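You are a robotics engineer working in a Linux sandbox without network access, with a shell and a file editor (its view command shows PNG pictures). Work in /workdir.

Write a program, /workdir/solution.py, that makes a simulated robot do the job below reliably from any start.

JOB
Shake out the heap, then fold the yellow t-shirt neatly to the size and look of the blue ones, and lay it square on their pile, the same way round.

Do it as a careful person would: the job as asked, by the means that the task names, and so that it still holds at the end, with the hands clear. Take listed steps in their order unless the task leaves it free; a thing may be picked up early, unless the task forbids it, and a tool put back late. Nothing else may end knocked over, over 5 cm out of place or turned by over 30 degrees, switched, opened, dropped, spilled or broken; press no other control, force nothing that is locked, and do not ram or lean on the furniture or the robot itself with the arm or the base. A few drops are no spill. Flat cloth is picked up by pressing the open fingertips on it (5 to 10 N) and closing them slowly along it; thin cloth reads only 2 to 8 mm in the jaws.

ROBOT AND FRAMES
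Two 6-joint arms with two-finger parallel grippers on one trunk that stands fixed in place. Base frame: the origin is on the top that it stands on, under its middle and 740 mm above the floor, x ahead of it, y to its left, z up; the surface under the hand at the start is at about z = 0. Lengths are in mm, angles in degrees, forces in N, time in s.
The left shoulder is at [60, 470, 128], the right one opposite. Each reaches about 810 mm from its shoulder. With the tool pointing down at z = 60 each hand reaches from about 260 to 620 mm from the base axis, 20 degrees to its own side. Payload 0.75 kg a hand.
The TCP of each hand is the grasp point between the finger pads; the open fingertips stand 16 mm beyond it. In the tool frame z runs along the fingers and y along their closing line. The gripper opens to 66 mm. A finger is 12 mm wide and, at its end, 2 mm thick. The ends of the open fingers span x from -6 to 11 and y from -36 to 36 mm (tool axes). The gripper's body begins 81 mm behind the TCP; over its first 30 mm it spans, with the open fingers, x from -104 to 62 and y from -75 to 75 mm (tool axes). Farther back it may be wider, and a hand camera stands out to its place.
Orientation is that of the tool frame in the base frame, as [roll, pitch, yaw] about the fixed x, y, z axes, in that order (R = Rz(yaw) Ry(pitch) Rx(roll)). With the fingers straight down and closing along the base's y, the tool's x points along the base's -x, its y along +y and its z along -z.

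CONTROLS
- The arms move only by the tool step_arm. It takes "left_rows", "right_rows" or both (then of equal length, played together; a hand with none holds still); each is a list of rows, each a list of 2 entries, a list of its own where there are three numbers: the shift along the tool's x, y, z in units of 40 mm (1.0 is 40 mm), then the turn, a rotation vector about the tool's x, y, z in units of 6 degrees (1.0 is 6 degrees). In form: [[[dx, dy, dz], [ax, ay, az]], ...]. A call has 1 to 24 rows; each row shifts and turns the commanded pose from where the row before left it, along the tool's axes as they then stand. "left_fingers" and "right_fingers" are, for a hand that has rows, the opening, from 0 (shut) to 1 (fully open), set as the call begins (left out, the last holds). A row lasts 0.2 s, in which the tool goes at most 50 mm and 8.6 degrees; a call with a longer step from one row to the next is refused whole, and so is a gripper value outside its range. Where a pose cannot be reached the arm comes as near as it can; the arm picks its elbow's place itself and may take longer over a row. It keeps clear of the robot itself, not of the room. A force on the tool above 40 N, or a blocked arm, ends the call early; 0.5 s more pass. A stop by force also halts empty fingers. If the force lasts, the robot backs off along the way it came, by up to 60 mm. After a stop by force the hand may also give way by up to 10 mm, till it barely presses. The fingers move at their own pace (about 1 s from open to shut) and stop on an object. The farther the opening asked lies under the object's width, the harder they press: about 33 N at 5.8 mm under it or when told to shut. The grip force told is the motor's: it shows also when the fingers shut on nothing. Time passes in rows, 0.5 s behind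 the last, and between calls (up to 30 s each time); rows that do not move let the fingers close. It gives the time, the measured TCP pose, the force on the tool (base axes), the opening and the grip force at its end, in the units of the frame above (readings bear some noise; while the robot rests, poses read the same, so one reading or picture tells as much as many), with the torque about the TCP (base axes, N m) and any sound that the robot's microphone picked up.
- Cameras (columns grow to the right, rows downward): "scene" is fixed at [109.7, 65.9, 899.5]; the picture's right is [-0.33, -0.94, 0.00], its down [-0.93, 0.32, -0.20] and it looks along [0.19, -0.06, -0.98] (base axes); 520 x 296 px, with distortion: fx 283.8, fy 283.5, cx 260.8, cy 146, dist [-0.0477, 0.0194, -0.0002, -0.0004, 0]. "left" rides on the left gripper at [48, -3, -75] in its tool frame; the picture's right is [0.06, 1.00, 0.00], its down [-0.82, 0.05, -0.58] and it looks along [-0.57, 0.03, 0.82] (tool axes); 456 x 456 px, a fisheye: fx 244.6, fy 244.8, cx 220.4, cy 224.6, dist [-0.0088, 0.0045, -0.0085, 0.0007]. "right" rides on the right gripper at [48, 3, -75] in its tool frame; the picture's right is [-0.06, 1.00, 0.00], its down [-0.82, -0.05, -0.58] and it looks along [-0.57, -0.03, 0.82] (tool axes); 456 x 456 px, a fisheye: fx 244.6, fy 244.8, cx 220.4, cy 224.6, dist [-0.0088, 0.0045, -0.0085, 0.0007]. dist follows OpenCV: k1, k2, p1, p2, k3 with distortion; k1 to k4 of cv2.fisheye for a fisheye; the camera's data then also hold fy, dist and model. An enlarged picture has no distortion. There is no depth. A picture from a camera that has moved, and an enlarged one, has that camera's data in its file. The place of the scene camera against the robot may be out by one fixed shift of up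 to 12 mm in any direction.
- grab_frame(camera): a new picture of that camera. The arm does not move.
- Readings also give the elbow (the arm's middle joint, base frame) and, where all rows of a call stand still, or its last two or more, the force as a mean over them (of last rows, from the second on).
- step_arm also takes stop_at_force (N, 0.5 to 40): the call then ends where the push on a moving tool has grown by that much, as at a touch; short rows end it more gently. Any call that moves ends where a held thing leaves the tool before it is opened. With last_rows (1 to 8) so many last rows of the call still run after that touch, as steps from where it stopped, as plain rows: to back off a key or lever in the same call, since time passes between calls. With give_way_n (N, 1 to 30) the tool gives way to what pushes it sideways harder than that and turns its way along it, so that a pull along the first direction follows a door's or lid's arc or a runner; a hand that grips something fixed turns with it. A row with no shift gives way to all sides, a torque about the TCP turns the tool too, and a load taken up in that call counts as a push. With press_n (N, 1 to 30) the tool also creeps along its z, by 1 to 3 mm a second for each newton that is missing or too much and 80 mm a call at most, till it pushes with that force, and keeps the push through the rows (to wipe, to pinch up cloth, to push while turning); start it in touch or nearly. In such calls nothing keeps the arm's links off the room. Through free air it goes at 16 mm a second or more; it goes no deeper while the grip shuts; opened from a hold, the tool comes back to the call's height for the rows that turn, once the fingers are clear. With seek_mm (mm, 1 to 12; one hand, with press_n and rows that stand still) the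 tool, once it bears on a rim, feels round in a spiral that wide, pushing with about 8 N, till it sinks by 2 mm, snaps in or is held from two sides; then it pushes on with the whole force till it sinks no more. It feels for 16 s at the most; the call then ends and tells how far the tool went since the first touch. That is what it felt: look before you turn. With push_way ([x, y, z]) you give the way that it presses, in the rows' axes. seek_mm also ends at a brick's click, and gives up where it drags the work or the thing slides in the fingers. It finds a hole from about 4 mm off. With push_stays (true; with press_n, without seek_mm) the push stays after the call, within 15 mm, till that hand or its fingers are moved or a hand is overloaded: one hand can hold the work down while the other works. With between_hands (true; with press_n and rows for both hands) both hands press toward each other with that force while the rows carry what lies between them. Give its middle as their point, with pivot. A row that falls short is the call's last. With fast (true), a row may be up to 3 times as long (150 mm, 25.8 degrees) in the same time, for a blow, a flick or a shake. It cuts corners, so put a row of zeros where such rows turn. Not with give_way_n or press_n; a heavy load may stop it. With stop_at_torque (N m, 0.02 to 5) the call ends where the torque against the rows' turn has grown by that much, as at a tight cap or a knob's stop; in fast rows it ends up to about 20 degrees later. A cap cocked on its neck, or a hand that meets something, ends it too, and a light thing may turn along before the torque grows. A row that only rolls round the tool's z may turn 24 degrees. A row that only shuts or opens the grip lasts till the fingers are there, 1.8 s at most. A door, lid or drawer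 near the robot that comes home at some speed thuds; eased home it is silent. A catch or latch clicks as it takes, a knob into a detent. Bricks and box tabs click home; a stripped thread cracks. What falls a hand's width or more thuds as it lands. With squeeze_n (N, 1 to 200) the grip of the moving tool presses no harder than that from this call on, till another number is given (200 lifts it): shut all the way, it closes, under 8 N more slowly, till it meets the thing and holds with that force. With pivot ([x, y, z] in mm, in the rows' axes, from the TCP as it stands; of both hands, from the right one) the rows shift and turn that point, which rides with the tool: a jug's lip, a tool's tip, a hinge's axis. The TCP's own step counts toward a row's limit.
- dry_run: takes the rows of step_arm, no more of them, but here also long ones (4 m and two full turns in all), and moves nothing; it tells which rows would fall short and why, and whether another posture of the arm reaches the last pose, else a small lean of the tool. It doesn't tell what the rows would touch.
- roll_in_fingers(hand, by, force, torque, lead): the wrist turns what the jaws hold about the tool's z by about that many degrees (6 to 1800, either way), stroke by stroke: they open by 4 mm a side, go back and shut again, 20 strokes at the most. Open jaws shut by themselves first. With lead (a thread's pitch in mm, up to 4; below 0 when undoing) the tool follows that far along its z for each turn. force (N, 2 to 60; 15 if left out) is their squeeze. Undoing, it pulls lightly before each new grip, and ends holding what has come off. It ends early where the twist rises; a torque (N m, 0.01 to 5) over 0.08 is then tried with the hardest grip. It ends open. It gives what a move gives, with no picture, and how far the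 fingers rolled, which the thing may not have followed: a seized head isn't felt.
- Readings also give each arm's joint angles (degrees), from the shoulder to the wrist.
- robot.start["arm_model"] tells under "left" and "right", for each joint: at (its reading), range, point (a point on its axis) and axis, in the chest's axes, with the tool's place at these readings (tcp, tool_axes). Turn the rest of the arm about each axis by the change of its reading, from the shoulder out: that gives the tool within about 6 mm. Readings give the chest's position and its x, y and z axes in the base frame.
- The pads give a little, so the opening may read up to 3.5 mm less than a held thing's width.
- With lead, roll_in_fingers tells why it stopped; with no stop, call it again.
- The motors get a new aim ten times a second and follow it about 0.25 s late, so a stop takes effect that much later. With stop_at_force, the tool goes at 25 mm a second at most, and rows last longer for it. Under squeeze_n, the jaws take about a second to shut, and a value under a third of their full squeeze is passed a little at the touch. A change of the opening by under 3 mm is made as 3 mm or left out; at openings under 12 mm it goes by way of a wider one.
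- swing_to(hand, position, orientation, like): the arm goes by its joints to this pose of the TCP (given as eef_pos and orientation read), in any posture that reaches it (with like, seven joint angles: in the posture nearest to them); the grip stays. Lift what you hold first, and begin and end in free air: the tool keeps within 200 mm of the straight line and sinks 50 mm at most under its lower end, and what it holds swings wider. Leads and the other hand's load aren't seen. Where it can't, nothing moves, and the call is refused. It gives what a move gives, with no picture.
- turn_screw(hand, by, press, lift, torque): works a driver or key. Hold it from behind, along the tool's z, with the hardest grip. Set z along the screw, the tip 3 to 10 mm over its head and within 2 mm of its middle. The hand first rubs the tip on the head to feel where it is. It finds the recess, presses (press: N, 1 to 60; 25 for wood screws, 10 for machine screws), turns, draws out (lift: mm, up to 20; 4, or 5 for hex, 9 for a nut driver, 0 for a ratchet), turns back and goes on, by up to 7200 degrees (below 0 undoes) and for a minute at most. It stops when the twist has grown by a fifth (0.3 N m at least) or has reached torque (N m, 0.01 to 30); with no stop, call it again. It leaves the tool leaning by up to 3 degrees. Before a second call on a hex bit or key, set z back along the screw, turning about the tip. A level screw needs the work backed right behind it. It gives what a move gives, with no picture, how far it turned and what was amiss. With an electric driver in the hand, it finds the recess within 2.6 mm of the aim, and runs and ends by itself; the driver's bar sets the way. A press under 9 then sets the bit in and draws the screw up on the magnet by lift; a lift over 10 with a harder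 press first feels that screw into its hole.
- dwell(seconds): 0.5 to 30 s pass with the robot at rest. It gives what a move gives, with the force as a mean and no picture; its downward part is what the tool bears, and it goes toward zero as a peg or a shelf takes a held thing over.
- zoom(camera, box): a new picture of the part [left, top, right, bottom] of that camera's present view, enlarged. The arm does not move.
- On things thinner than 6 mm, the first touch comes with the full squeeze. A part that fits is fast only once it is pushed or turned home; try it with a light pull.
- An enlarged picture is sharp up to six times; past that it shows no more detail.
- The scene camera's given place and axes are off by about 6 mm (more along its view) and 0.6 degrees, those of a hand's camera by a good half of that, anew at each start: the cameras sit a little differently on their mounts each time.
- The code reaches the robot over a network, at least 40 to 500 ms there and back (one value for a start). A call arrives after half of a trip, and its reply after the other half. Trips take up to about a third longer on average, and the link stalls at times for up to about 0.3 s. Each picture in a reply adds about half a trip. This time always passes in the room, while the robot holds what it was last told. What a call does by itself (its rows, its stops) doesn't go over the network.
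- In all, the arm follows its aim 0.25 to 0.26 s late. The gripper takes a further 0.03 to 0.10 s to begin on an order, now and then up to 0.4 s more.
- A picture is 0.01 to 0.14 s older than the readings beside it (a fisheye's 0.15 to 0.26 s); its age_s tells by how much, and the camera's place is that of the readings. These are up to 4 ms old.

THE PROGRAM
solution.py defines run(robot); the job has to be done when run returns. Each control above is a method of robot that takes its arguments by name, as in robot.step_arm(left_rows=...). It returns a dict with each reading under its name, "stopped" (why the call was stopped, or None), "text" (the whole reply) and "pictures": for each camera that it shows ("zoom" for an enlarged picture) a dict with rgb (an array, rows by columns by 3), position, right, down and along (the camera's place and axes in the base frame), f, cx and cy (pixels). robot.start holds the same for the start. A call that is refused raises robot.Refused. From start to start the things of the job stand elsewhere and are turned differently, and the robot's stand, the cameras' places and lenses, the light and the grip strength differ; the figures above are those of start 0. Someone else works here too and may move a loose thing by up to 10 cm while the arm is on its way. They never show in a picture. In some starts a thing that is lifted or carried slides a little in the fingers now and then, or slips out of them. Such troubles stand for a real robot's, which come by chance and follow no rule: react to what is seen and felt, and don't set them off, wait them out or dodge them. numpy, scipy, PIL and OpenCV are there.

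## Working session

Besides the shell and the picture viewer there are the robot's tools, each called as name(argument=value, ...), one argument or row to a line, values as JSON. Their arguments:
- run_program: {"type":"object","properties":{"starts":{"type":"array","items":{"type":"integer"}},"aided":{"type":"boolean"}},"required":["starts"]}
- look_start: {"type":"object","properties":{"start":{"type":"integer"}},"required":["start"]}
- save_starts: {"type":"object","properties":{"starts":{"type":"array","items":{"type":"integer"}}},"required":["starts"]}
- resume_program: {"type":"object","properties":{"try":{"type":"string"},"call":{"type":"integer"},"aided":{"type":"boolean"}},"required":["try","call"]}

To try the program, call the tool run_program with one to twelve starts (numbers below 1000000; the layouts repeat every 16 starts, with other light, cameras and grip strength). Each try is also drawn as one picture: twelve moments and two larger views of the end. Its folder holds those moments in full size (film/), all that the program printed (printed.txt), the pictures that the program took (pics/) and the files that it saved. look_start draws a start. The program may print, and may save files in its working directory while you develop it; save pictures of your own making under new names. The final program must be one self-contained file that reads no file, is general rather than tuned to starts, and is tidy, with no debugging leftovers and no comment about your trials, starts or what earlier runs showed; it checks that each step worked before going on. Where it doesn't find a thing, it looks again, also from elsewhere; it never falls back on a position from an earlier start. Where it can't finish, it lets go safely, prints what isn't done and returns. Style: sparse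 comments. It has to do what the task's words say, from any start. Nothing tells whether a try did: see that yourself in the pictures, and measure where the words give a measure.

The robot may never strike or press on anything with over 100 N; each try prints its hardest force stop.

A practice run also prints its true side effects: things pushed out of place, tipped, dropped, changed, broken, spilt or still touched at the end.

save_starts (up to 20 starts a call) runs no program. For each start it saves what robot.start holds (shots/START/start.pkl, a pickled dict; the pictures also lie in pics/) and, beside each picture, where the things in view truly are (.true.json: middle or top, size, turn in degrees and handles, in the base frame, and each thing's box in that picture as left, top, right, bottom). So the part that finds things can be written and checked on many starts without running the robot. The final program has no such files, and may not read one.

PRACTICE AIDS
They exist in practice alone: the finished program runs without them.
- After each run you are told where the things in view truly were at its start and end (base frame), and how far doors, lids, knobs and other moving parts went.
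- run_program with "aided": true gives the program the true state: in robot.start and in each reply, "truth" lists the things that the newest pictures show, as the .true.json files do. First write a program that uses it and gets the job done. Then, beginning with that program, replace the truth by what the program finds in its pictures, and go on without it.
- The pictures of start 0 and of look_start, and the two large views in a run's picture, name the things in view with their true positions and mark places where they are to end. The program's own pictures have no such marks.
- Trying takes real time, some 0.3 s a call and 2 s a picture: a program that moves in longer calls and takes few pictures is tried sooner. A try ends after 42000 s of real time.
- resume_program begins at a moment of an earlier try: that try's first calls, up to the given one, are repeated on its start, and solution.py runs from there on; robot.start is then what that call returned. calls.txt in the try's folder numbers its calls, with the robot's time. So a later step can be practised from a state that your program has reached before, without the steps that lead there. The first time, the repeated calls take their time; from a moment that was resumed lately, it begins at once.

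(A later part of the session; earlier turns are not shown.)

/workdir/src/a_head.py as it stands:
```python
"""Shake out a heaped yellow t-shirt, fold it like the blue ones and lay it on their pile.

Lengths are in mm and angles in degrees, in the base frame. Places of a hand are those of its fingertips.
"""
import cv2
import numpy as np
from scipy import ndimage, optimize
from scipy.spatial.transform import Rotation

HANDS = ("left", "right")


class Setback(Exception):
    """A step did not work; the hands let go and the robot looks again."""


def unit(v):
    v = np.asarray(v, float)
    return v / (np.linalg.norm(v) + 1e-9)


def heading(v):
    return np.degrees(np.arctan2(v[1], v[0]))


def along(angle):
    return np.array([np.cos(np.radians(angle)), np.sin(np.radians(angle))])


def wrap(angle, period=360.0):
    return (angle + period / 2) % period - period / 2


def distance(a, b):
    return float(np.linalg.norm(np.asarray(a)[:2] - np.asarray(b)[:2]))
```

```bash
cd /workdir; cat src/e_hands.py
```

```text
# ---------------------------------------------------------------- handling cloth

OPENING = 0.6
PRESS = 6.0
HOVER = 34.0
MAST_CLEARANCE = 165.0


def grip_yaw(hand, place, wanted):
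    """The yaw nearest to the wanted one at which both fingertips lie level and the hand clears the mast."""
    out = float(bearing(hand, place))
    if not np.linalg.norm(reaching_leans(hand, [*place, 8.0])) < 4:
        return out
    if np.linalg.norm(place) < MAST_CLEARANCE:
        wanted = heading(place) + wrap(wanted - heading(place), 180)
        return out + np.clip(wrap(wanted - out), -150, 150)
    return out + wrap(wanted - out, 180)


def edge_lean(hand, place, inward, tilt):
    """A lean that keeps the outer finger of an edge clamp on the table and adds reach only along the edge."""
    edge = along(heading(inward) + 90)
    leans = inward * tilt + np.outer(np.arange(60.0), edge * np.sign(edge @ along(bearing(hand, place))))
    added = reaching_leans(hand, np.tile([*place + 14 * along(bearing(hand, place)), 8.0], (60, 1)), leans) - leans
    return leans[np.argmin(np.nan_to_num(np.linalg.norm(added, axis=1), nan=99.0).round())]


def register(seen_by_hand, scene, cloth, place):
    """The shift that lays the hand's view of the cloth on the scene camera's, and how well they then agree."""
    span = 24
    weight = np.exp(-np.sum((seen_by_hand.places - place) ** 2, axis=-1) / (2 * 60.0 ** 2)) * seen_by_hand.seen
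    patch = (np.where(seen_by_hand.yellow(), 1, -1) * weight).astype("f4")
    cells = np.moveaxis(np.indices(np.add(patch.shape, 2 * span)), 0, -1) - span
    known = scene.at(np.where(cloth, 1, -1) * scene.seen, seen_by_hand.origin + CELL * cells)
    score = cv2.matchTemplate(known, patch, cv2.TM_CCORR)
    shifts = CELL * (np.moveaxis(np.indices(score.shape), 0, -1) - span)
    best = np.unravel_index((score - 0.4 * np.sum(shifts ** 2, axis=-1)).argmax(), score.shape)
    possible = cv2.matchTemplate(np.abs(known), np.abs(patch), cv2.TM_CCORR)[best]
    return shifts[best], score[best] / (possible + 1)


class Handler:
    """Looks at the shirt, pinches it and lays it out."""

    def __init__(self, robot):
        self.robot = robot
        self.arms = Arms(robot)
        self.scene = self.cloth = None
        self.whole = robot.grab_frame(camera="scene")["pictures"]["scene"]
        for hand in HANDS:
            self.arms.offset[hand][2] = 3.0

    def look(self):
        """Take an enlarged scene picture of the work area."""
        u, v, _ = project(self.whole, [(x, y, 0) for x in (-30, 560) for y in (-230, 430)])
        rows, columns = self.whole["rgb"].shape[:2]
        box = np.clip([u.min(), v.min(), u.max(), v.max()], 0, [columns, rows] * 2).astype(int).tolist()
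        self.scene = TopView(self.robot.zoom(camera="scene", box=box)["pictures"]["zoom"])
        self.cloth = self.scene.yellow()
        if self.cloth.sum() * CELL ** 2 < 6000:
            raise Setback("the yellow shirt is not in sight")
        return self.scene.places[self.cloth]

    def hand_look(self, hand, area, height):
        picture = dict(self.robot.grab_frame(camera=hand)["pictures"][hand])
        picture["position"] = np.asarray(picture["position"]) - self.arms.offset[hand]
        tcp, turn = self.arms.pose(hand)
        return hand_view(picture, (tcp - self.arms.offset[hand], turn), area, height)

    def inside(self, place, depth=17.0):
        """The place that lies so deep in the cloth from its outline nearest to the given place."""
        points = self.scene.places[self.cloth]
        edge = points[np.linalg.norm(points - place, axis=1).argmin()]
        return edge + depth * unit(points[np.linalg.norm(points - edge, axis=1) < 45].mean(0) - edge)

    def edge_along(self, start, way):
        """Where a line from a place in the cloth first leaves it."""
        steps = np.arange(300.0)
        return start + way * steps[np.argmin(self.scene.at(self.cloth, start + np.outer(steps, way)) > 0.5)]

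    def sight(self, hand, place, height):
        """Correct the hand's offset by what its camera sees around the place."""
        view = self.hand_look(hand, (place[0] - 130, place[0] + 130, place[1] - 130, place[1] + 130), height)
        shift, agreement = register(view, self.scene, self.cloth, place)
        log("sight", hand, place.round(), shift, round(agreement, 3), self.arms.offset[hand].round(1), view=view)
        if agreement > 0.85:
            self.arms.offset[hand][:2] -= shift
        return agreement

    def pinch(self, grips, opening=OPENING, height=0.0, travel=100.0, leans=None, shifts=None):
        """Pinch the cloth; grips gives each hand's place and wanted yaw."""
        arms, ways, yaws = self.arms, {}, {}
        for hand, (place, wanted) in grips.items():
            yaws[hand] = wanted if leans else grip_yaw(hand, place, wanted)
            behind = place + 20 * along(yaws[hand])
            x, y, z = arms.tip(hand)
            ways[hand] = [(x, y, max(z, travel - 30)), (*behind, travel), (*behind, HOVER + height)]
        arms.move(ways, yaws, opening, rest=1, leans=leans or UPRIGHT)
        for hand, (place, _) in grips.items():
            self.sight(hand, place, 4.0 + height)
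        lag = {h: arms.tip(h, True) - arms.tip(h) for h in grips}
        arms.move({h: [(*grips[h][0] + lag[h][:2], 24 + height), (*grips[h][0] + lag[h][:2], 9 + height / 4)]
                   for h in grips}, pace=25)
        self.press(list(grips))
        if not height:
            for hand in grips:
                arms.offset[hand][2] += np.clip(arms.tip(hand)[2], -8, 8) / 2
        self.close(shifts or {h: (0.0, 0.0) for h in grips})
        empty = [h for h in grips if arms.width(h) < 1.0]
        if empty:
            raise Setback(f"the {empty[0]} hand caught no cloth")

    def clamp(self, edges, yaws, bite, tilt, height):
        """Close on all layers at an edge, the outer finger sweeping over the table; edges holds place and inward way."""
        opening = bite + 14
        grips = {h: (place + inward * (bite - opening / 2), yaws[h]) for h, (place, inward) in edges.items()}
        self.pinch(grips, opening / 66, height, shifts={h: inward * opening / 2 for h, (_, inward) in edges.items()},
                   leans={h: edge_lean(h, grips[h][0], inward, tilt) for h, (_, inward) in edges.items()})

    def close(self, shifts):
        command = self.arms.command
        poses = {}
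        for hand, shift in shifts.items():
            tcp, turn = command[hand]
            sink = max(turn.apply([0, 0, 1])[:2] @ shift, 0)
            poses[hand] = [(tcp + np.r_[shift, -sink] * part - (0, 0, 2), turn) for part in (0.6, 1, 1, 1)]
        self.arms.play(poses, 0.0)

    def press(self, hands):
        arms = self.arms
        for rows in (4, 3, 3, 4):
            before = {h: arms.tip(h)[2] for h in hands}
            arms.stay(hands, rows, press_n=PRESS)
            if all(arms.readings[h + "_force"][2] > 8 or before[h] - arms.tip(h)[2] < 2 for h in hands):
                return

    def release(self, hands=HANDS, sweep=None, opening=OPENING):
        """Let go; a sweep then brushes the pinched pleat flat."""
        self.arms.stay(hands, 2, opening)
        if sweep is not None:
            tips = {h: self.arms.tip(h, True) + (*sweep, 0) for h in hands}
            self.arms.move({h: [tip, tip + (*np.multiply(sweep, 0.4), 40)] for h, tip in tips.items()}, pace=30)

    def trail(self, place, shake=True):
        """Hang the shirt from one place, shake it and draw it out straight; the left hand keeps hold."""
        arms = self.arms
        centre = self.scene.places[self.cloth].mean(0)
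        self.pinch({"left": (place, heading(place - centre))}, travel=140)
        arms.move({"left": [(*place, 130), (230, -60, 420), (190, -115, 540)]}, {"left": -78.0})
        if shake:
            arms.shake(["left"], (130, 40, -25))
        arms.move({"left": [(260, 70, 380), (330, 260, 170), (390, 390, 70), (425, 470, 35)]}, {"left": -20.0})

    def spread(self, ends, yaws, shake=True):
        """Hang the shirt between both hands, shake it and draw it flat toward the robot, to the given ends."""
        arms = self.arms
        rise = (ends["right"][0] - ends["left"][0]) / 2
        near = (ends["right"][0] + ends["left"][0]) / 2

        def way(*stations):
            return {h: [(x + (ends[h][0] - near) * (1 - up), ends[h][1], z + sign * rise * up)
                        for x, z, up in stations] for h, sign in zip(HANDS, (1, -1))}

        lift = way((440, 300, 0.7), (490, 430, 1))
        for hand in HANDS:
            lift[hand].insert(0, arms.tip(hand) + (0, 0, 70))
        arms.move(lift, yaws)
        if shake:
            arms.shake(HANDS, (-120, 0, -20))
        arms.move(way((600, 380, 1), (610, 270, 1), (540, 170, 0.7), (near + 190, 75, 0.2), (near + 60, 25, 0),
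                      (near, 11, 0)))

    def turn_over(self, targets, twists, arch):
        """Carry what the hands hold over an arch to the targets; twisting them lets the held edges turn over too."""
        ways = {}
        for hand, target in targets.items():
            start = self.arms.tip(hand)[:2]
            radius = distance(start, target) / 2
            ways[hand] = [(*start + (target - start) * part, 16 + radius * arch * high)
                          for part, high in ((0.1, 0.5), (0.35, 1), (0.62, 1), (0.87, 0.52), (1, 0))]
        self.arms.move(ways, {h: self.arms.yaw[h] + twists[h] for h in targets}, pace=36)
```

```bash
cd /workdir; cat dev/x9.py; cat dev/xc.py
```

```text
def flap_lie(H,tag):
    H.look(); L=fit_lie(H.scene,H.cloth,True); log(tag,L.values.round(1),round(L.fit,3),view=H.scene,marks=L.parts()); H.robot.tell(); return L
def side_fold(H,L,W=186):
    A=H.arms; sg=far_of(L); u=L.across*sg; v=L.down; a=heading(u); m=-.61*u+.79*v
    near=[-sg*L.locate(edge_along(H,L.place([0,t]),-u))[0] for t in (70,400)]; E=np.clip(W-np.array(near),80,106); log('near',near,E)
    p0,p1=(L.middle+u*e+v*(t-220) for e,t in zip(E,(70,400))); nn=along(heading(p1-p0)+90); nn=nn*np.sign(nn@u)
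    t=H.inside(L.place(SLEEVE_TIP*(sg,1)),0); S=edge_along(H,t-24*(.79*u+.61*v)+m*20,-m)+m*2; K=edge_along(H,L.place([sg*100,420]),u)-u*2
    sh={'left':m*14,'right':-u*14}
    H.pinch({'left':(S,heading(m)+90),'right':(K,a+90)},opening=.45,shifts=sh)
    to=lambda p:p-nn*(2*((p-p0)@nn)-12)
    H.turn_over({'left':to(S+sh['left'])+nn*8,'right':to(K+sh['right'])},{'left':-104,'right':0},arch=.85)
    H.arms.stay(HANDS,2,.35); sw={'left':-.61*u-.79*v,'right':-u}
    A.move({h:[A.tip(h,True)+(*sw[h]*25,0),A.tip(h,True)+(*sw[h]*35,40)] for h in HANDS},pace=30); A.park(); see(H,'side')
def hem_fold(H,L,F=234):
    A=H.arms; v=L.down; sg=far_of(L); u=L.across*sg; q=L.locate(H.scene.places[H.cloth]); top=q[:,1].min()
    lo,hi=np.percentile(sg*q[q[:,1]>370,0],[1,99]); log('strip',[np.percentile(q[abs(q[:,1]-t)<20,0],[1,99]).round() for t in (60,220,400)],top,q[:,1].max())
    mid=np.mean(np.percentile(sg*q[abs(q[:,1]-80)<30,0],[1,99])); K=dict(zip(HANDS,(-1,1)))
    G={h:edge_along(H,edge_along(H,L.place([sg*(w-K[h]*25),350]),v)-v*20,u*K[h]) for h,w in zip(HANDS,(lo,hi))}
    H.clamp({h:(G[h],-u*K[h]) for h in HANDS},{'left':heading(v),'right':heading(-v)},34,10,3); snap(H,HANDS,'hem')
    half=distance(G['left'],G['right'])/2-30; D=L.place([0,top])[1]-155-20
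    A.move({h:[(*A.tip(h)[:2]+v*D*.35,55),(*A.tip(h)[:2]+v*D,78)] for h in HANDS},pace=36)
    H.turn_over({h:L.place([sg*(mid+K[h]*half),2*(top+F)-L.locate(G[h])[1]+D+20]) for h in HANDS},{'left':165,'right':-150},arch=.92)
    A.stay(HANDS,2,.5); A.move({h:[A.tip(h,True)+(*u*K[h]*24,2),A.tip(h,True)+(*u*K[h]*32,60)] for h in HANDS},pace=30)
    A.move({'left':[(230,300,150)],'right':[(350,-100,150)]}); A.park(); see(H,'half')
def find_pile(H):
    V=TopView(H.robot.grab_frame(camera='scene')['pictures']['scene'],PILE_AREA,34.); P=fit_pile(V)
    log('pile',P.middle.round(),round(P.angle),round(P.fit,3),round(P.share_seen,2),[(np.round(t['centre']),t['yaw']-90) for t in H.robot.truth if 'blue' in t['name']],view=V,marks=[P.place(PILE_OUTLINE)]); return P
def slide_pile(H,P,goal,angle):
    A=H.arms; chord=goal-P.middle; sg=np.sign(chord@P.side); turn=wrap(angle-P.angle)
    skew=np.clip(wrap(heading(chord)-P.angle-turn/2-90*sg),-14,14); length=chord@along(P.angle+turn/2+90*sg+skew)
    touch=np.array([sg*(np.radians(turn)/length*80**2+90*np.tan(np.radians(skew))),-sg*74])
    piles=[P]
    for k in range(6): Q=piles[-1]; piles.append(Pile(*Q.middle+length/6*along(Q.angle+turn/12+90*sg+skew),Q.angle+turn/6))
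    start=P.place(touch)-sg*P.side*48; end=Q=piles[-1]; end=Q.place(touch); x,y,z=A.tip('right'); yaw=free_yaw('right',(start+end)/2,P.angle+turn/2-90*sg)-turn/2
    log('slide',round(skew),round(length),touch.round(),Q.middle.round())
    A.move({'right':[(x,y,max(z,130)),(*start,130),(*start,95)]},{'right':yaw},1.,leans={'right':sg*P.side*28})
    A.move({'right':[(*start,15),(*P.place(touch)-sg*P.side*18,15)]},pace=30)
    A.move({'right':[(*q.place(touch),15) for q in piles[1:]]},{'right':yaw+turn},leans={'right':sg*Q.side*28},pace=24)
    A.move({'right':[(*end-sg*Q.side*30,15),(*end-sg*Q.side*50,130)]}); return Q
def carry(H,L,P):
    A=H.arms; v=L.down; sg=far_of(L); u=L.across*sg; H.look(); q=L.locate(H.scene.places[H.cloth]); top,end=q[:,1].min(),q[:,1].max(); Lp=end-top; log('pack',np.percentile(q[:,0],[1,99]),top,end)
    T=np.clip(2*Lp-437+24,46,75); K=dict(zip(HANDS,(-1,1)))
    G={h:edge_along(H,L.place([0,top+T]),u*k) for h,k in K.items()}
    a=heading(-v); H.clamp({h:(G[h],-u*K[h]) for h in HANDS},dict.fromkeys(HANDS,a),42,14,10); snap(H,HANDS,'open')
    c=(G['left']+G['right'])/2; w=distance(G['left'],G['right'])/2-36; hang=Lp-T
    def both(stations): return {h:[(*(p+along(t+90)*k*w),z) for p,t,z in stations] for h,k in zip(HANDS,(1,-1))}
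    def leans(t,inward,ahead=0): return {h:along(t-90*k)*inward+along(t)*ahead for h,k in zip(HANDS,(1,-1))}
    t0=a; t1=t0+wrap(P.angle-t0); high=PILE_HEIGHT+hang; S=P.place((Lp/2+22,0)); y0=dict(A.yaw)
    def yaws(t,tw): return {h:y0[h]+t-t0+K[h]*tw for h in HANDS}
    A.move(both([(c+v*hang*k,t0,z) for k,z in ((.1,70),(.4,hang*.8),(.75,hang*1.05),(1,high+22))]),yaws(t0,90),leans=leans(t0,34),pace=36); snap(H,HANDS,'up')
    c=c+v*hang; need=reaching_leans('left',np.r_[S+P.side*w,high+20]+A.offset['left'],leans(t1,34)['left'])[0]; log('need',need,need@-P.side,need@P.ahead)
    A.move(both([(c+(S-c)*k,t0+(t1-t0)*k,high+22) for k in np.linspace(0,1,6)[1:]]),yaws(t1,90),leans=leans(t1,need@-P.side,need@P.ahead),pace=36,rest=2)
    snap(H,HANDS,'hang'); H.robot.tell()
    last=-Lp/2+T
    A.move(both([(P.place((last+hang*k,0)),t1,z) for k,z in ((.96,high-8),(.63,high-45),(.32,132),(.1,92),(0,62))]),yaws(t1,175),leans=leans(t1,18),pace=26); H.robot.grab_frame(camera='scene'); H.robot.tell()
    A.stay(HANDS,2,.5); A.move({h:[A.tip(h,True)+(*P.side*k*30,3),A.tip(h,True)+(*P.side*k*40,70)] for h,k in zip(HANDS,(1,-1))},pace=30)
    A.move({'left':[(300,200,190)],'right':[(330,-380,190)]},leans=UPRIGHT); A.park()
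def judge(H,P,tag):
    u,v,_=project(H.whole,[(*P.place((i*170,j*150)),40) for i in (-1,1) for j in (-1,1)]); r,c=H.whole['rgb'].shape[:2]
    V=TopView(H.robot.zoom(camera='scene',box=np.clip([u.min(),v.min(),u.max(),v.max()],0,[c,r]*2).astype(int).tolist())['pictures']['zoom'],(P.middle[0]-170,P.middle[0]+170,P.middle[1]-170,P.middle[1]+170),50.)
    q=P.locate(V.places[V.yellow()]); log(tag,q.min(0).round(),q.max(0).round(),[(np.round(t['centre']),t['yaw']-90) for t in H.robot.truth if 'blue' in t['name']],view=V,marks=[P.place(PILE_OUTLINE)]); H.robot.tell()
def run(robot):
    H=begin(robot,[(0,3,3.9),(9,-5,2.6)]); A=H.arms
    L=flap_lie(H,'one'); side_fold(H,L); L=Lie(*L.values[:3]); hem_fold(H,L); P=find_pile(H)
    Q=slide_pile(H,P,np.array([275.,-228]),18.); A.park(); Q=find_pile(H) if 'mock' not in os.getcwd() else Q; carry(H,L,Q); judge(H,Q,'laid')
    pile_view(H,Q.middle+Q.ahead*60,Q.ahead); A.park()
def see(H,tag,polys=()):
    P=H.look(); log(tag,'area',int(len(P)*4/100),view=H.scene,marks=polys); H.robot.tell(); return P
def begin(robot,offsets):
    H=Handler(Spy(robot))
    for h,o in zip(HANDS,offsets): H.arms.offset[h]=np.array(o,float)
    return H
def edge_along(H,start,way):
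    t=np.arange(0,300,1.); inside=H.scene.at(H.cloth,start+t[:,None]*way)>.5
    return start+way*t[np.argmin(inside)]
def true_pile(H):
    pile=max((t for t in H.robot.truth if 'blue' in t['name']),key=lambda t:t['centre'][2]); return np.array(pile['centre'][:2]),along(pile['yaw']-90)
def pile_view(H,pc,n):
    A=H.arms; A.move({'right':[A.tip('right')+(0,0,70),(*(pc+n*40),270)]},{'right':heading(n)},fingers=1.,rest=1)
    log('pile',pc,n,view=H.hand_look('right',(pc[0]-190,pc[0]+190,pc[1]-190,pc[1]+190),50)); H.robot.tell()
PC,PN=np.array([323.,-369]),along(-18)
def snap(H,hands,tag):
    for h in hands:
        p=H.robot.grab_frame(camera=h)['pictures'][h]; _N[0]+=1; cv2.imwrite(f'v{_N[0]:02d}_grip_{tag}.png',p['rgb'][100:400,70:370,::-1])
def lie_now(H,tag):
    H.look(); L=fit_lie(H.scene,H.cloth,False); log(tag,L.values.round(1),round(L.fit,3),view=H.scene,marks=L.parts()); H.robot.tell(); return L
def far_of(L): return 1 if L.across[0]>0 else -1
```

```bash
cd /workdir; cat src/c_view.py src/d_shirt.py src/d_tpile.py dev/devlog.py dev/mock.py dev/vs.py
```

```text
# ---------------------------------------------------------------- pictures

CELL = 2.0
WORK_AREA = (-80, 600, -320, 560)


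def project(picture, points):
    """Pixels of base-frame points, and whether each lies in the picture."""
    d = np.asarray(points, float) - np.asarray(picture["position"])
    x, y, z = (d @ np.asarray(picture[axis]) for axis in ("right", "down", "along"))
    k = picture.get("dist")
    if picture.get("model") == "fisheye":
        r = np.hypot(x, y) + 1e-9
        angle = np.arctan2(r, z)
        scale = angle * np.polyval([*k[::-1], 1], angle ** 2) / r
        u, v, seen = x * scale, y * scale, angle < 0.98
    else:
        u, v = x / np.maximum(z, 1), y / np.maximum(z, 1)
        r2 = u * u + v * v
        seen = r2 < 2.5
        if k is not None and len(k):
            scale = 1 + k[0] * r2 + k[1] * r2 ** 2 + k[4] * r2 ** 3
            u, v = (u * scale + 2 * k[2] * u * v + k[3] * (r2 + 2 * u * u),
                    v * scale + k[2] * (r2 + 2 * v * v) + 2 * k[3] * u * v)
    u, v = u * picture["f"] + picture["cx"], v * picture.get("fy", picture["f"]) + picture["cy"]
    rows, columns = picture["rgb"].shape[:2]
    return u, v, seen & (u > 1) & (v > 1) & (u < columns - 2) & (v < rows - 2)


def largest_part(mask):
    labels, count = ndimage.label(mask)
    if not count:
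        return mask
    return ndimage.binary_fill_holes(labels == np.bincount(labels[mask]).argmax())


def paint(polygons, shape, origin, cell):
    image = np.zeros(shape, "u1")
    for polygon in polygons:
        cv2.fillPoly(image, [((polygon - origin) / cell * 16)[:, ::-1].round().astype("i4")], 1, shift=4)
    return image > 0


def overlap(a, b):
    return np.count_nonzero(a & b) / max(np.count_nonzero(a | b), 1)


def climb(score, values, steps, rounds):
    """The best score near the given values, and the values that give it."""
    simplex = np.asarray(values, float) + np.vstack([np.zeros(len(steps)), np.diag(steps)])
    found = optimize.minimize(lambda v: -score(v), simplex[0], method="Nelder-Mead",
                              options={"initial_simplex": simplex, "maxfev": rounds})
    return -found.fun, found.x


class TopView:
    """A picture laid onto a level plane; cell (i, j) lies at origin + CELL * (i, j)."""

    def __init__(self, picture, area=WORK_AREA, height=4.0):
        self.origin = np.array([area[0], area[2]], float)
        self.camera, self.height = np.asarray(picture["position"], float), height
        x, y = np.meshgrid(np.arange(area[0], area[1], CELL), np.arange(area[2], area[3], CELL), indexing="ij")
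        self.places = np.stack([x, y], axis=-1)
        self.points = np.dstack([x, y, np.full_like(x, height)])
        u, v, self.seen = project(picture, self.points)
        self.rgb = cv2.remap(picture["rgb"], u.astype("f4"), v.astype("f4"), cv2.INTER_LINEAR)
        self.rgb[~self.seen] = 0

    def colour(self, hues, saturation):
        hue, sat, value = cv2.split(cv2.cvtColor(cv2.GaussianBlur(self.rgb, (3, 3), 0), cv2.COLOR_RGB2HSV))
        return (hue >= hues[0]) & (hue <= hues[1]) & (sat > saturation) & (value > 35) & self.seen

    def yellow(self):
        return largest_part(self.colour((13, 32), 112) | self.red())

    def red(self):
        return self.colour((0, 8), 110) | self.colour((172, 180), 110)

    def blue(self):
        return largest_part(self.colour((98, 118), 75))

    def shown_at(self, places, height):
        """Where places at another height show in this view."""
        return self.camera[:2] + (places - self.camera[:2]) * (self.camera[2] - self.height) / (self.camera[2] - height)

    def at(self, image, places, outside=0.0):
        cells = (np.asarray(places, float) - self.origin) / CELL
        return ndimage.map_coordinates(image.astype("f4"), np.moveaxis(cells, -1, 0), order=1, cval=outside)


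def hand_view(picture, pose, area, height):
    """The top view from a hand's camera, without what the fingers hide."""
    view = TopView(picture, area, height)
    tcp, turn = pose
    camera = turn.inv().apply(np.asarray(picture["position"]) - tcp)
    rays = (view.points - tcp) @ turn.as_matrix() - camera
    x, y, _ = np.moveaxis(camera + rays * (TCP_TO_TIP - camera[2]) / np.maximum(rays[..., 2:], 1), -1, 0)
    view.seen &= x > 15 - 0.3 * np.maximum(np.abs(y) - 30, 0)
    return view


# ---------------------------------------------------------------- the shirt's shape

# Half of the flat shirt's outline as (across, down from the collar's tips).
HALF = np.array([(0, 16), (30, 11), (52, 0), (74, 18), (132, 45), (190, 80), (242, 120), (201, 188), (160, 180),
                 (157, 437)], float)
OUTLINE = np.vstack([HALF[1:], HALF[::-1] * (-1, 1)])
SLEEVE_TIP, HEM_CORNER, PRINT = HALF[6], HALF[9], np.array([0.0, 110.0])


def clip_polygon(polygon, heights):
    """The part of a polygon whose corners' heights are below zero."""
    after, next_heights = np.roll(polygon, -1, axis=0), np.roll(heights, -1)
    cuts = polygon + (after - polygon) * (heights / (heights - next_heights + 1e-9))[:, None]
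    keep = np.stack([heights <= 0, heights * next_heights < 0], axis=1)
    return np.stack([polygon, cuts], axis=1)[keep]


class Lie:
    """How the shirt lies: the place and heading of its middle, and one straight fold or none."""

    MIDDLE = np.array([0.0, 220.0])

    def __init__(self, x, y, angle, fold_angle=0.0, fold_distance=1000.0):
        self.values = np.array([x, y, angle, fold_angle, fold_distance])
        self.middle = self.values[:2]
        self.across, self.down = along(angle - 90), along(angle)
        self.normal = along(fold_angle)
        self.fit = 0.0

    def beyond_fold(self, points):
        return (np.asarray(points, float) - self.MIDDLE) @ self.normal - self.values[4]

    def place(self, points):
        """Where points of the flat shirt lie on the table."""
        points = np.asarray(points, float)
        folded = points - self.MIDDLE - 2 * np.maximum(self.beyond_fold(points), 0)[..., None] * self.normal
        return self.middle + folded @ np.array([self.across, self.down])

    def locate(self, places):
        """Where places on the table lie on the shirt's unfolded part."""
        return (np.asarray(places, float) - self.middle) @ np.array([self.across, self.down]).T + self.MIDDLE

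    def parts(self):
        heights = self.beyond_fold(OUTLINE)
        return [self.place(p) for p in (clip_polygon(OUTLINE, heights), clip_polygon(OUTLINE, -heights)) if len(p) > 2]


def fit_lie(view, cloth, folded):
    """The lie whose outline covers the seen cloth best; its fit is the shared area over the joint one."""
    centre = view.places[cloth].mean(0)

    def refine(values, step, rounds):
        real, seen = cloth[::step, ::step], view.seen[::step, ::step]
        return climb(lambda v: overlap(paint(Lie(*v).parts(), real.shape, view.origin, CELL * step) & seen, real),
                     values, np.array([14, 14, 5, 6, 12][:len(values)]) * step / 3, rounds)

    folds = [(a, d) for a in range(0, 360, 12) for d in (0, 25, 50, 80, 110, 140)] if folded else [()]
    angles = np.arange(0, 360, 8)
    turns = np.array([(along(a - 90), along(a)) for a in angles])
    known = ndimage.uniform_filter(np.where(view.seen, cloth, 0.5), 5)
    guesses = []
    for fold in folds:
        points = np.argwhere(paint(Lie(0, 0, 90, *fold).parts(), (56, 56), -420, 15)) * 15.0 - 420
        middle = points.mean(0)
        shared = view.at(known, centre + (points - middle) @ turns).sum(1) * 15 ** 2
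        best = shared.argmax()
        joint = len(points) * 15 ** 2 + cloth.sum() * CELL ** 2 - shared[best]
        guesses += [(shared[i] / joint, [*centre - middle @ turns[i], angles[i], *fold])
                    for i in ([best] if folded else np.argsort(-shared)[:10])]

    ranked = sorted(guesses, key=lambda g: -g[0])[:14]
    ranked = sorted((refine(v, 3, 110) for _, v in ranked), key=lambda g: -g[0])[:3]
    fit, values = max((refine(v, 1, 160) for _, v in ranked), key=lambda g: g[0])
    lie = Lie(*values)
    lie.fit = fit
    return lie



# ---------------------------------------------------------------- the pile's shape

PILE_LENGTH, PILE_WIDTH, PILE_HEIGHT = 229.0, 189.0, 42.0
PILE_AREA = (60, 560, -640, 60)
# Half of a folded blue shirt's outline as (ahead of its middle, to the side); the collar is at the back.
PILE_HALF = np.array([(-98, 0), (-102, 28), (-114, 48), (-100, 64), (-94, 82), (-70, 89), (95, 86), (108, 72),
                      (111, 0)], float)
PILE_OUTLINE = np.vstack([PILE_HALF, PILE_HALF[::-1] * (1, -1)])


class Pile:
    """Where the pile lies; it heads from its collar to its fold."""

    def __init__(self, x, y, angle):
        self.middle, self.angle = np.array([x, y]), angle
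        self.ahead, self.side = along(angle), along(angle + 90)
        self.fit = self.share_seen = 0.0

    def place(self, points):
        return self.middle + np.asarray(points, float) @ np.array([self.ahead, self.side])

    def locate(self, places):
        return (np.asarray(places, float) - self.middle) @ np.array([self.ahead, self.side]).T

    def silhouette(self, view):
        layers = [view.shown_at(self.place(PILE_OUTLINE), height) for height in (6, 20, 34)]
        return paint(layers, view.seen.shape, view.origin, CELL)


def fit_pile(view):
    """The pile whose silhouette covers the seen blue best, or None where too little blue shows."""
    blue = view.blue()
    if blue.sum() * CELL ** 2 < 6000:
        return None
    x, y = view.places[blue].mean(0)

    def score(values):
        return overlap(Pile(*values).silhouette(view) & view.seen, blue)

    rough = [climb(score, (x, y, angle), (20, 20, 12), 60) for angle in range(0, 360, 45)]
    fit, values = climb(score, max(rough, key=lambda r: r[0] + 0.01 * along(r[1][2])[0])[1], (4, 4, 3), 120)
    pile = Pile(*values[:2], wrap(values[2]))
    pile.fit, pile.share_seen = fit, view.seen[pile.silhouette(view)].mean()
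    return pile
import os,time,pickle
_LOG=open('log.txt','a'); _N=[0]; _REC=[]
START=int(os.getcwd().split('start')[-1])
def log(*a,view=None,marks=()):
    if view is not None:
        _N[0]+=1; im=view.rgb[...,::-1].copy(); im[~view.seen]//=3; k=2 if im.shape[0]<200 else 1
        im=cv2.resize(im,None,fx=k,fy=k)
        for m in marks:
            q=((np.atleast_2d(m)[:,:2]-view.origin)/CELL*k)[:,::-1].round().astype(int)
            if len(q)==1: cv2.circle(im,tuple(q[0].tolist()),3,(255,0,0),-1)
            else: cv2.polylines(im,[q],True,(255,0,0),1)
        cv2.imwrite(f'v{_N[0]:02d}_{a[0]}.png',im[::-1,::-1]); a=(f'<v{_N[0]:02d}>',)+a
    _LOG.write(' '.join(str(x) for x in a)+'\n'); _LOG.flush()
class Spy:
    def __init__(s,robot):
        s.robot=robot; s.start=robot.start; s.Refused=robot.Refused; s.n=0; s.truth=robot.start.get('truth'); s.t0=time.time(); s.last=dict(robot.start)
    def __getattr__(s,name):
        f=getattr(s.robot,name)
        def call(**k):
            t=time.time(); r=f(**k); s.n+=1
            if r.get('truth'): s.truth=r['truth']
            if name=='step_arm':
                s.last=r; hs=[h for h in HANDS if h+'_rows' in k]
                o=f"  [{s.n} t={r['time_s']} +{time.time()-t:.0f}] {len(k[hs[0]+'_rows'])}r {'P' if 'press_n' in k else ''}{'F' if k.get('fast') else ''}"
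                for h in hs: o+=f" {h[0].upper()}{np.round(r[h+'_eef_pos']).astype(int)} F{np.round(r[h+'_force']).astype(int)} w{r[h+'_grip_width']} g{r.get(h+'_grip_force')}"
                log(o, r['stopped'] or '')
            elif r.get('pictures'):
                _REC.append(dict(n=s.n,name=name,k=k,pic=next(iter(r['pictures'].values())),truth=r.get('truth'),v=_N[0],read={a:b for a,b in s.last.items() if 'eef' in a or 'orient' in a}))
                pickle.dump(_REC,open('rec.pkl','wb'))
            return r
        return call
    def yellow(s):
        return next((t for t in s.truth or [] if 'yellow' in t['name']),None)
    def tell(s):
        t=s.yellow()
        if t: log('    truth',{k:np.array(t[k]).astype(int if k!='lies_open' else float).tolist() for k in ('own_corners','neck','lies_open','top_z','corners') if k in t})
import sys,pickle,json,numpy as np,importlib.util,os,time
from scipy.spatial.transform import Rotation as Rot
src=open('/workdir/dev/lib0.py').read().split('class Rig')[0]; exec(src)
class Mock:
    class Refused(Exception): pass
    def __init__(s,n=0):
        s.start=pickle.load(open(f'/workdir/shots/{n}/start.pkl','rb')); s.r={k:v for k,v in s.start.items() if k!='pictures'}
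        s.truth=json.load(open(f'/workdir/shots/{n}/pics/000_scene.true.json'))['things']; s.start['truth']=s.truth; s.r['truth']=s.truth
        s.c={h:(np.array(s.r[h+'_eef_pos'],float),Rot.from_euler('xyz',s.r[h+'_orientation'],degrees=True)) for h in HANDS}; s.t=0; s.n=0
    def step_arm(s,**k):
        s.n+=1; assert s.n<900
        L={len(k[h+'_rows']) for h in HANDS if h+'_rows' in k}; assert len(L)==1 and 1<=min(L)<=24,L
        s.t+=0.7+0.2*min(L); m=3 if k.get('fast') else 1
        for h in HANDS:
            p,R=s.c[h]
            for i,(d,a) in enumerate(k.get(h+'_rows',[])):
                assert np.linalg.norm(d)*40<=50*m and np.linalg.norm(a)*6<=8.6*m,(d,a)
                p=p+R.apply(d)*40; R=R*Rot.from_rotvec(np.array(a)*6,degrees=True); q=joints(h,p,R.as_matrix())
                if not(170<q['D']<600 and q['q2']<68 and -100<q['q6']<122 and abs(q['q7'])<172): print('MOCK unreachable',s.n,h,i,p.round(),{a:round(b) for a,b in q.items()})
            if 'press_n' in k and h+'_rows' in k and p[2]<45: p=np.array([p[0],p[1],16.])
            s.c[h]=(p,R); s.r[h+'_eef_pos']=p.tolist(); s.r[h+'_orientation']=R.as_euler('xyz',degrees=True).tolist()
            s.r[h+'_force']=[0,0,11 if 'press_n' in k else 0]
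            if h+'_fingers' in k: s.r[h+'_grip_width']=max(3.5,66*k[h+'_fingers'])
        s.r['time_s']=round(s.t,1)
        return dict(s.r,stopped=None,text='')
    def dwell(s,seconds): return dict(s.r,stopped=None,text='')
    def grab_frame(s,camera):
        if camera=='scene' and os.environ.get('SCENE'):
            run,k=os.environ['SCENE'].split(':'); r=[r for r in pickle.load(open(run+'/rec.pkl','rb')) if r['n']==int(k)][0]; return dict(pictures={camera:r['pic']},truth=r['truth'],stopped=None)
        return dict(pictures={camera:s.start['pictures'][camera]},truth=s.truth,stopped=None)
    def zoom(s,camera,box):
        if SEQ:
            import glob
            run,st,v=(SEQ.pop(0) if len(SEQ)>1 else SEQ[0]).split(':'); R=pickle.load(open(glob.glob('/workdir/runs/%03d_start%s'%(int(run),st))[0]+'/rec.pkl','rb'))
            r=[r for r in R if r['v']==int(v)-1 and r['name']=='zoom'][-1]; return dict(pictures={'zoom':r['pic']},truth=r['truth'],stopped=None)
        return dict(pictures={'zoom':s.start['pictures'][camera]},truth=s.truth,stopped=None)
SEQ=sys.argv[2:]
if __name__=='__main__':
    n=int(sys.argv[1]) if len(sys.argv)>1 else 0
    d=f'/workdir/tmp/mock_start{n}'; os.makedirs(d,exist_ok=True); os.chdir(d); open('log.txt','w')
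    sp=importlib.util.spec_from_file_location('sol','/workdir/solution.py'); M=importlib.util.module_from_spec(sp); sp.loader.exec_module(M)
    M.register=lambda *a:(np.zeros(2),1.0)
    r=Mock(n); t=time.time(); M.run(r); print('mock done',r.n,'calls',round(r.t),'s; cpu',round(time.time()-t,1))
import sys,glob,cv2,numpy as np,os,re
# usage: vs.py run [starts|all] [regex] [height]
run=sys.argv[1]
if run=='last': run=sorted(glob.glob('/workdir/runs/*'))[-1].split('/')[-1][:3]
ds=sorted(glob.glob('/workdir/runs/%03d_*'%int(run)),key=lambda d:int(d.split('start')[-1]))
if len(sys.argv)>2 and sys.argv[2]!='all': ds=[d for d in ds if d.split('start')[-1] in sys.argv[2].split(',')]
pat=sys.argv[3] if len(sys.argv)>3 else '.'; h=int(sys.argv[4]) if len(sys.argv)>4 else 260
sl=sys.argv[5] if len(sys.argv)>5 else ':'
W=1990; rows=[]; row=[]; w=0
for d in ds:
    fs=[f for f in sorted(glob.glob(d+'/v[0-9]*.png')) if re.search(pat,os.path.basename(f))]; fs=eval('fs[%s]'%sl)
    for f in fs:
        im=cv2.imread(f)
        if im.shape[:2]==(340,440): im=im[15:315,25:395]
        im=cv2.resize(im,(int(im.shape[1]*h/im.shape[0]),h),interpolation=cv2.INTER_AREA)
        cv2.putText(im,d.split('start')[-1]+' '+os.path.basename(f)[1:-4],(3,13),0,0.45,(0,0,255),1,cv2.LINE_AA)
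        if w+im.shape[1]>W: rows.append(row); row=[]; w=0
        row.append(im); w+=im.shape[1]
    if len(sys.argv)>6 and row: rows.append(row); row=[]; w=0
if row: rows.append(row)
rows=[np.hstack(r) for r in rows]; W=max(r.shape[1] for r in rows)
im=np.vstack([np.pad(r,((0,2),(0,W-r.shape[1]),(0,0))) for r in rows]); cv2.imwrite('/workdir/tmp/m.png',im); print(im.shape)
```

```bash
cd /workdir; cat dev/x1.py dev/x4.py dev/x5.py; cat tmp/piles.py
```

```text
XC,YC=255.,330.
def at(u,v): return np.array([XC-u,YC-v])
def see(H,tag):
    P=H.look(); t=H.robot.yellow(); log(tag,'area',int(len(P)*4/100),view=H.scene,marks=[c for c in t['own_corners']]); H.robot.tell(); return P
def protrusion(H):
    m=H.cloth.astype('u1'); k=cv2.getStructuringElement(cv2.MORPH_ELLIPSE,(45,45))
    core=cv2.morphologyEx(m,cv2.MORPH_OPEN,k)>0
    d=ndimage.distance_transform_edt(~core)*H.cloth*(np.linalg.norm(H.scene.places,axis=-1)>105)
    return H.scene.places[np.unravel_index(d.argmax(),d.shape)]
def far_end(H,P,frm):
    return H.inside(P[np.linalg.norm(P-frm[:2],axis=1).argmax()])
def diagonal(H):
    A=H.arms; P=see(H,'rope'); a=A.tip('left'); e=far_end(H,P,a); L=min(distance(a,e),505); log('length',distance(a,e))
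    a0=heading(a[:2]-e); H.pinch({'right':(e,a0)})
    dx=max(0,min(130,(L-400)*1.4)); ends={'right':np.array([110,-120.]),'left':np.array([110+dx,-120+np.sqrt(L*L-dx*dx)])}
    H.spread(ends,{'left':-60.,'right':70.}); H.release(); A.park()
def exposed(H,c):
    d=ndimage.distance_transform_edt(H.cloth)*CELL
    return H.scene.at(d,np.array([c[:2]]))[0]<16 and c[2]<25
def side(H,S,K,shake):
    A=H.arms; a0=heading(S-K); ends={'left':at(228,125),'right':at(146,428)}; a1=heading(ends['left']-ends['right'])
    H.pinch({'left':(S,a0-a1-90),'right':(K,a0-a1+90)})
    yaws={h:np.clip(A.yaw[h]+wrap(a1-a0),*r) for h,r in (('left',(-150,40)),('right',(-40,150)))}
    H.spread(ends,yaws,shake); H.release(); A.park()
def unfold(H):
    A=H.arms; A.park(); see(H,'heap')
    H.trail(H.inside(protrusion(H))); P=see(H,'rope'); e=far_end(H,P,A.tip('left')); H.release(['left'])
    H.trail(e,False); diagonal(H)
def flatten(H):
    A=H.arms; lays=0
    for cycle in range(6):
        try:
            P=see(H,'laid'); t=H.robot.yellow(); C=np.array(t['own_corners'],float); c=C[:,:2]
            back=np.sum(c[:,0]*np.roll(c[:,1],-1)-c[:,1]*np.roll(c[:,0],-1))<0
            if lays and back and t['lies_open']>=0.9: return True
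            for s,k in ((2,1),(3,0)):
                if exposed(H,C[s]) and exposed(H,C[k]) and C[s,1]>C[k,1]+40 and distance(C[s],C[k])>180:
                    log('side',s); side(H,H.inside(c[s]),H.inside(c[k]),t['lies_open']<.8); lays+=1; break
            else:
                s=max((2,3),key=lambda s:exposed(H,C[s])*1000+C[s,0]); log('sleeve',s,exposed(H,C[s]))
                H.trail(H.inside(c[s]) if exposed(H,C[s]) else H.inside(protrusion(H)),False); diagonal(H)
        except Setback as e:
            log('SETBACK',e); H.release(); A.park()
def folds(H):
    A=H.arms; t=H.robot.yellow(); c=np.array(t['own_corners'])[:,:2]; N=np.array(t['neck'][:2]); v=unit((c[0]+c[1])/2-N); u=np.array([v[1],-v[0]]); O=N-17*v
    E=90; k=8; a=heading(u)
    for sg,s,h in ((1,2,1),(-1,3,0)):
        S=H.inside(c[s],20); K=H.inside(c[h],20); H.pinch({'left':(S,a+90),'right':(K,a+90)})
        to=lambda p:p-sg*u*(2*(sg*(p-O)@u-E)-k)
        H.turn_over({'left':to(S),'right':to(K)}); H.release(); A.park(); see(H,'side')
    P=H.scene.places[H.cloth]; pu=(P-O)@u; pv=(P-O)@v; um=np.median(pu); mid=np.abs(pu-um)<15; v0,v1=pv[mid].min(),pv[mid].max(); log('strip',np.percentile(pu,[1,99]),v0,v1)
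    collar=START%2==0
    G=O+u*um+v*(v0+16 if collar else v1-16); T=O+u*um+v*(v1-33 if collar else v0+10)
    H.pinch({'left':(G,a+(90 if START%4<2 else 0))}); H.turn_over({'left':T}); H.release(['left']); A.park(); P=see(H,'half')
    pu=(P-O)@u; pv=(P-O)@v; um=np.median(pu); mid=np.abs(pu-um)<40; log('pack',np.percentile(pu,[1,99]),pv.min(),pv.max())
    G=O+u*um+v*(pv[mid].min()+18 if collar else pv[mid].max()-18)
    pile=max((t for t in H.robot.start['truth'] if 'blue' in t['name']),key=lambda t:t['centre'][2]); n=along(pile['yaw']-90); pc=np.array(pile['centre'][:2])
    H.pinch({'right':(G,a+(90 if START%8<4 else 0))},opening=.75,height=6)
    turn=wrap(heading(n)-heading(-v)); y=A.yaw['right']+turn
    A.move({'right':[(*(G+(v*50 if collar else -v*50)),110),(*(G+(v*120 if collar else -v*120)),260)]})
    A.move({'right':[(*(pc-n*125),290)]},{'right':y}); H.robot.grab_frame(camera='scene')
    A.move({'right':[(*(pc-n*105),258),(*(pc-n*45),232),(*(pc+n*20),175),(*(pc+n*70),110),(*(pc+n*96),56)]},pace=36); H.release(['right'])
    A.move({'right':[(*(pc+n*96),130),(*(pc+n*60),260)]},{'right':heading(n)},rest=1)
    log('pile',pile,view=H.hand_look('right',(pc[0]-190,pc[0]+190,pc[1]-190,pc[1]+190),45)); H.robot.tell()
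def run(robot):
    H=Handler(Spy(robot))
    if START%3==1: H.close=lambda hands:(H.arms.stay(hands,5,0.,press_n=PRESS))
    if START%3==2: H.close=lambda hands:H.arms.play({h:[(H.arms.command[h][0]-[0,0,2],H.arms.command[h][1])]*3 for h in hands},0.)
    try: unfold(H)
    except Setback as e: log('SETBACK',e); H.release(); H.arms.park()
    if flatten(H) or 'mock' in os.getcwd():
        try: folds(H)
        except Setback as e: log('SETBACK',e); H.release(); H.arms.park()
def lie_now(H,tag):
    H.look(); L=fit_lie(H.scene,H.cloth,False); see(H,tag,L.parts()); log(L.values.round(1),round(L.fit,3)); return L
def far_of(L): return 1 if L.across[0]>0 else -1
def layers(H,L):
    A=H.arms; sg=far_of(L); a=heading(L.across); close=H.close
    for k,u in enumerate((105,35,-35)):
        G=edge_along(H,L.place([sg*u,400]),L.down)-L.down*15
        if k==1: H.close=lambda hands:A.stay(hands,8,0.,press_n=12)
        if k==2:
            def slow(hands):
                A.stay(hands,3,press_n=14)
                for f in (.75,.6,.45,.3,0.): A.stay(hands,2,f,press_n=14)
            H.close=slow
        H.pinch({'right':(G,a+90)},opening=(.6,1.,.9)[k]); H.close=close
        A.move({'right':[(*(G-L.down*15),30),(*(G-L.down*35),55)]},rest=1); H.robot.grab_frame(camera='right'); log('layers',k,A.width('right'))
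        A.move({'right':[(*(G+L.down*4),12)]}); H.release(['right']); A.move({'right':[(*G,60)]})
    A.park(); see(H,'tested')
def far_lay(H,L,top,hem,x,shake):
    A=H.arms; sg=far_of(L); a=heading(L.across)
    S=L.place(np.multiply(top,(sg,1))); S=edge_along(H,S+L.down*25,-L.down)+L.down*19
    K=L.place(np.multiply(hem,(sg,1))); K=edge_along(H,K-L.down*25,L.down)-L.down*14
    n=distance(top,hem); log('grips',S.round(),K.round(),distance(S,K),n)
    H.pinch({'left':(S,a+90),'right':(K,a+90)})
    H.spread({'left':np.array([x+hem[0]-top[0],-150+n]),'right':np.array([x,-150.])},{'left':-90.,'right':90.},shake)
    H.release(sweep=(-22,0),opening=.35); A.park()
def side_fold(H,L,E=91):
    A=H.arms; sg=far_of(L); u=L.across*sg; a=heading(u)
    S=H.inside(L.place(SLEEVE_TIP*(sg,1)),20); K=edge_along(H,L.place([sg*100,420]),u)-u*8
    H.pinch({'left':(S,a+90),'right':(K,a+90)})
    def to(p):
        d=sg*L.locate(p)[0]; return p-u*(d-(2*E-(d-20)+8))
    H.turn_over({'left':to(S),'right':to(K)}); H.release(sweep=-u*30,opening=.35); A.park(); see(H,'side')
def hem_fold(H,L,F=226):
    A=H.arms; v=L.down; sg=far_of(L); u=L.across*sg; q=L.locate(H.scene.places[H.cloth]); top=q[:,1].min()
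    lo,hi=np.percentile(sg*q[q[:,1]>370,0],[1,99]); log('strip',np.percentile(q[:,0],[1,99]),top,q[:,1].max(),lo,hi)
    mid=np.median(sg*q[q[:,1]<200,0]); G={h:edge_along(H,L.place([sg*w,350]),v)-v*14 for h,w in (('left',hi-24),('right',lo+24))}
    H.pinch({h:(G[h],0) for h in HANDS},opening=.55,lean=22,height=4)
    half=(hi-lo)/2-24-6
    H.turn_over({h:L.place([sg*(mid+k*half),2*(top+F)-L.locate(G[h])[1]+10]) for h,k in zip(HANDS,(1,-1))},arch=.8)
    H.release(opening=.45); A.move({h:[A.tip(h)+(0,0,70)] for h in HANDS}); A.move({'left':[(330,380,150)],'right':[(190,20,150)]}); A.park(); see(H,'half')
def carry(H,L,pc,n):
    A=H.arms; v=L.down; q=L.locate(H.scene.places[H.cloth]); log('pack',np.percentile(q[:,0],[1,99]),q[:,1].min(),q[:,1].max())
    G=edge_along(H,L.place([np.median(q[:,0]),150]),v)-v*6
    H.pinch({'right':(G,heading(v)+90)},opening=.7,height=4)
    turn=wrap(heading(n)-heading(-v)); y=A.yaw['right']+turn
    A.move({'right':[(*(G-v*30),100),(*(G-v*80),200),(*(G-v*110),280)]}); H.robot.grab_frame(camera='scene')
    A.move({'right':[(*(pc-n*125),295)]},{'right':y}); H.robot.grab_frame(camera='scene')
    A.move({'right':[(*(pc-n*105),258),(*(pc-n*45),232),(*(pc+n*20),175),(*(pc+n*70),110),(*(pc+n*100),56)]},pace=36); H.release(['right'],sweep=n*20,opening=.5)
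    pile_view(H,pc,n)
def run(robot):
    H=begin(robot,[(0,3,3.9),(9,-7,2.6)]); A=H.arms
    L=lie_now(H,'flat'); layers(H,L)
    far_lay(H,L,(132,64),(142,423),110,True); L=lie_now(H,'front')
    far_lay(H,L,(94,47),(94,423),150,False); see(H,'one')
    P=H.scene.places[H.cloth]; L=Lie(np.percentile(P[:,0],2)+91,P[:,1].max()-220,-90); see(H,'one',L.parts())
    side_fold(H,L); hem_fold(H,L); carry(H,L,PC,PN)
def lie_now(H,tag):
    H.look(); L=fit_lie(H.scene,H.cloth,False); see(H,tag,L.parts()); log(L.values.round(1),round(L.fit,3)); return L
def far_of(L): return 1 if L.across[0]>0 else -1
def line_grips(H,L,sg,top,hem):
    S=L.place(np.multiply(top,(sg,1))); S=edge_along(H,S+L.down*25,-L.down)+L.down*17
    K=L.place(np.multiply(hem,(sg,1))); K=edge_along(H,K-L.down*25,L.down)-L.down*14
    log('grips',S.round(),K.round(),distance(S,K),distance(top,hem)); return S,K
def side_lay(H,L,sg,top,hem,x,shake):
    A=H.arms; a=heading(L.across); S,K=line_grips(H,L,sg,top,hem); n=np.clip(distance(S,K),distance(top,hem),distance(top,hem)+12)-4
    H.pinch({'left':(S,a+90),'right':(K,a+90)})
    H.spread({'left':np.array([x+hem[0]-top[0],-150+n]),'right':np.array([x,-150.])},{'left':-90.,'right':90.},shake)
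    H.release(sweep=(-22,0),opening=.35); A.park()
def tuck(H,L):
    A=H.arms; sg=far_of(L); u=L.across*sg; a=heading(u); S,K=line_grips(H,L,sg,(92,45),(92,423))
    W={h:distance(p,edge_along(H,p+L.down*d,-u)-L.down*d) for h,p,d in (('left',S,40),('right',K,-20))}; log('widths',W)
    H.pinch({'left':(S,a+90),'right':(K,a+90)},shift=-u*18)
    path=((160,55),(120,120),(60,158),(20,165),(25,132),(75,75),(115,35),(145,18),(170,13))
    A.move({h:[(*(p+u*(x*W[h]/188-W[h])),z) for x,z in path] for h,p in (('left',S),('right',K))},pace=40)
    H.release(sweep=u*22,opening=.35); A.park()
def halve(H,L,F=247):
    A=H.arms; v=L.down; sg=far_of(L); u=L.across*sg; q=L.locate(H.scene.places[H.cloth]); top=q[:,1].min()
    lo,hi=np.percentile(sg*q[abs(q[:,1]-top-F)<20,0],[0,100]); log('strip',np.percentile(q[:,0],[1,99]),top,q[:,1].max(),lo,hi)
    G={h:L.place([sg*w,top+F]) for h,w in (('left',hi-17),('right',lo+17))}; a=heading(u)
    H.pinch({h:(G[h],a) for h in HANDS},height=4,leans={'left':-u*18,'right':u*14})
    path=((0,120),(0,215),(-110,250),(-105,225),(-40,165),(35,85),(85,35),(120,18))
    A.move({h:[(*(G[h]+v*d),z) for d,z in path] for h in HANDS},pace=40)
    H.release(sweep=v*22,opening=.35); A.move({'left':[(380,200,150)],'right':[(190,-220,150)]}); A.park()
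def carry(H,L,pc,n):
    A=H.arms; v=L.down; q=L.locate(H.scene.places[H.cloth]); log('pack',np.percentile(q[:,0],[1,99]),q[:,1].min(),q[:,1].max())
    G=edge_along(H,L.place([np.median(q[:,0]),np.median(q[:,1])]),v)-v*30
    H.pinch({'right':(G,heading(v)+90)},opening=.7,height=8)
    turn=wrap(heading(n)-heading(v)); y=A.yaw['right']+turn
    A.move({'right':[(*(G-v*30),100),(*(G-v*90),200),(*(G-v*130),280)]})
    A.move({'right':[(*(pc-n*125),285)]},{'right':y}); H.robot.grab_frame(camera='scene')
    A.move({'right':[(*(pc-n*110),245),(*(pc-n*45),205),(*(pc+n*20),145),(*(pc+n*65),85),(*(pc+n*92),58)]},pace=36); H.release(['right'],sweep=n*22,opening=.4)
    pile_view(H,pc,n)
def run(robot):
    H=begin(robot,[(0,3,3.9),(9,-7,2.6)]); A=H.arms
    L=lie_now(H,'flat'); side_lay(H,L,far_of(L),(132,62),(142,423),125,False); L=lie_now(H,'front')
    side_lay(H,L,-far_of(L),(94,45),(94,423),160,False); L=lie_now(H,'one')
    P=H.scene.places[H.cloth]; L=Lie(np.percentile(P[:,0],2)+91,P[:,1].max()-220,-90)
    tuck(H,L); see(H,'strip'); halve(H,L); see(H,'half'); carry(H,L,PC,PN)
import json,numpy as np,sys
sys.path.insert(0,'/workdir'); exec(open('/workdir/src/a_head.py').read()); exec(open('/workdir/src/b_arms.py').read())
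PILES={}
for s in range(16):
    for k in (s,s+16,s+32,s+48):
        try: T=json.load(open(f'/workdir/shots/{k}/pics/000_scene.true.json'))['things']
        except Exception: continue
        B=[t for t in T if 'blue' in t['name']]
        if B:
            p=max(B,key=lambda t:t['centre'][2]); PILES[s]=(np.array(p['centre'][:2]),p['yaw']-90,p['centre'][2],len(B)); break
if __name__=='__main__':
  for s,(c,a,z,nb) in PILES.items():
    n=along(a); l=along(a+90); S=SHOULDER['left'][:2]; R=SHOULDER['right'][:2]
    fl=c+n*100+l*75; fr=c+n*100-l*75; nl=c-n*130+l*75; nr=c-n*130-l*75
    dg=unit(fr-c); need=next(t for t in range(0,500) if distance(fl-dg*t,S)<785 or t==499)
    print(s,c.round(),round(a),z,nb,'far-left',round(distance(fl,S)),'near-left',round(distance(nl,S)),'near-right r',round(distance(nr,R)),'diag drag',need)
```

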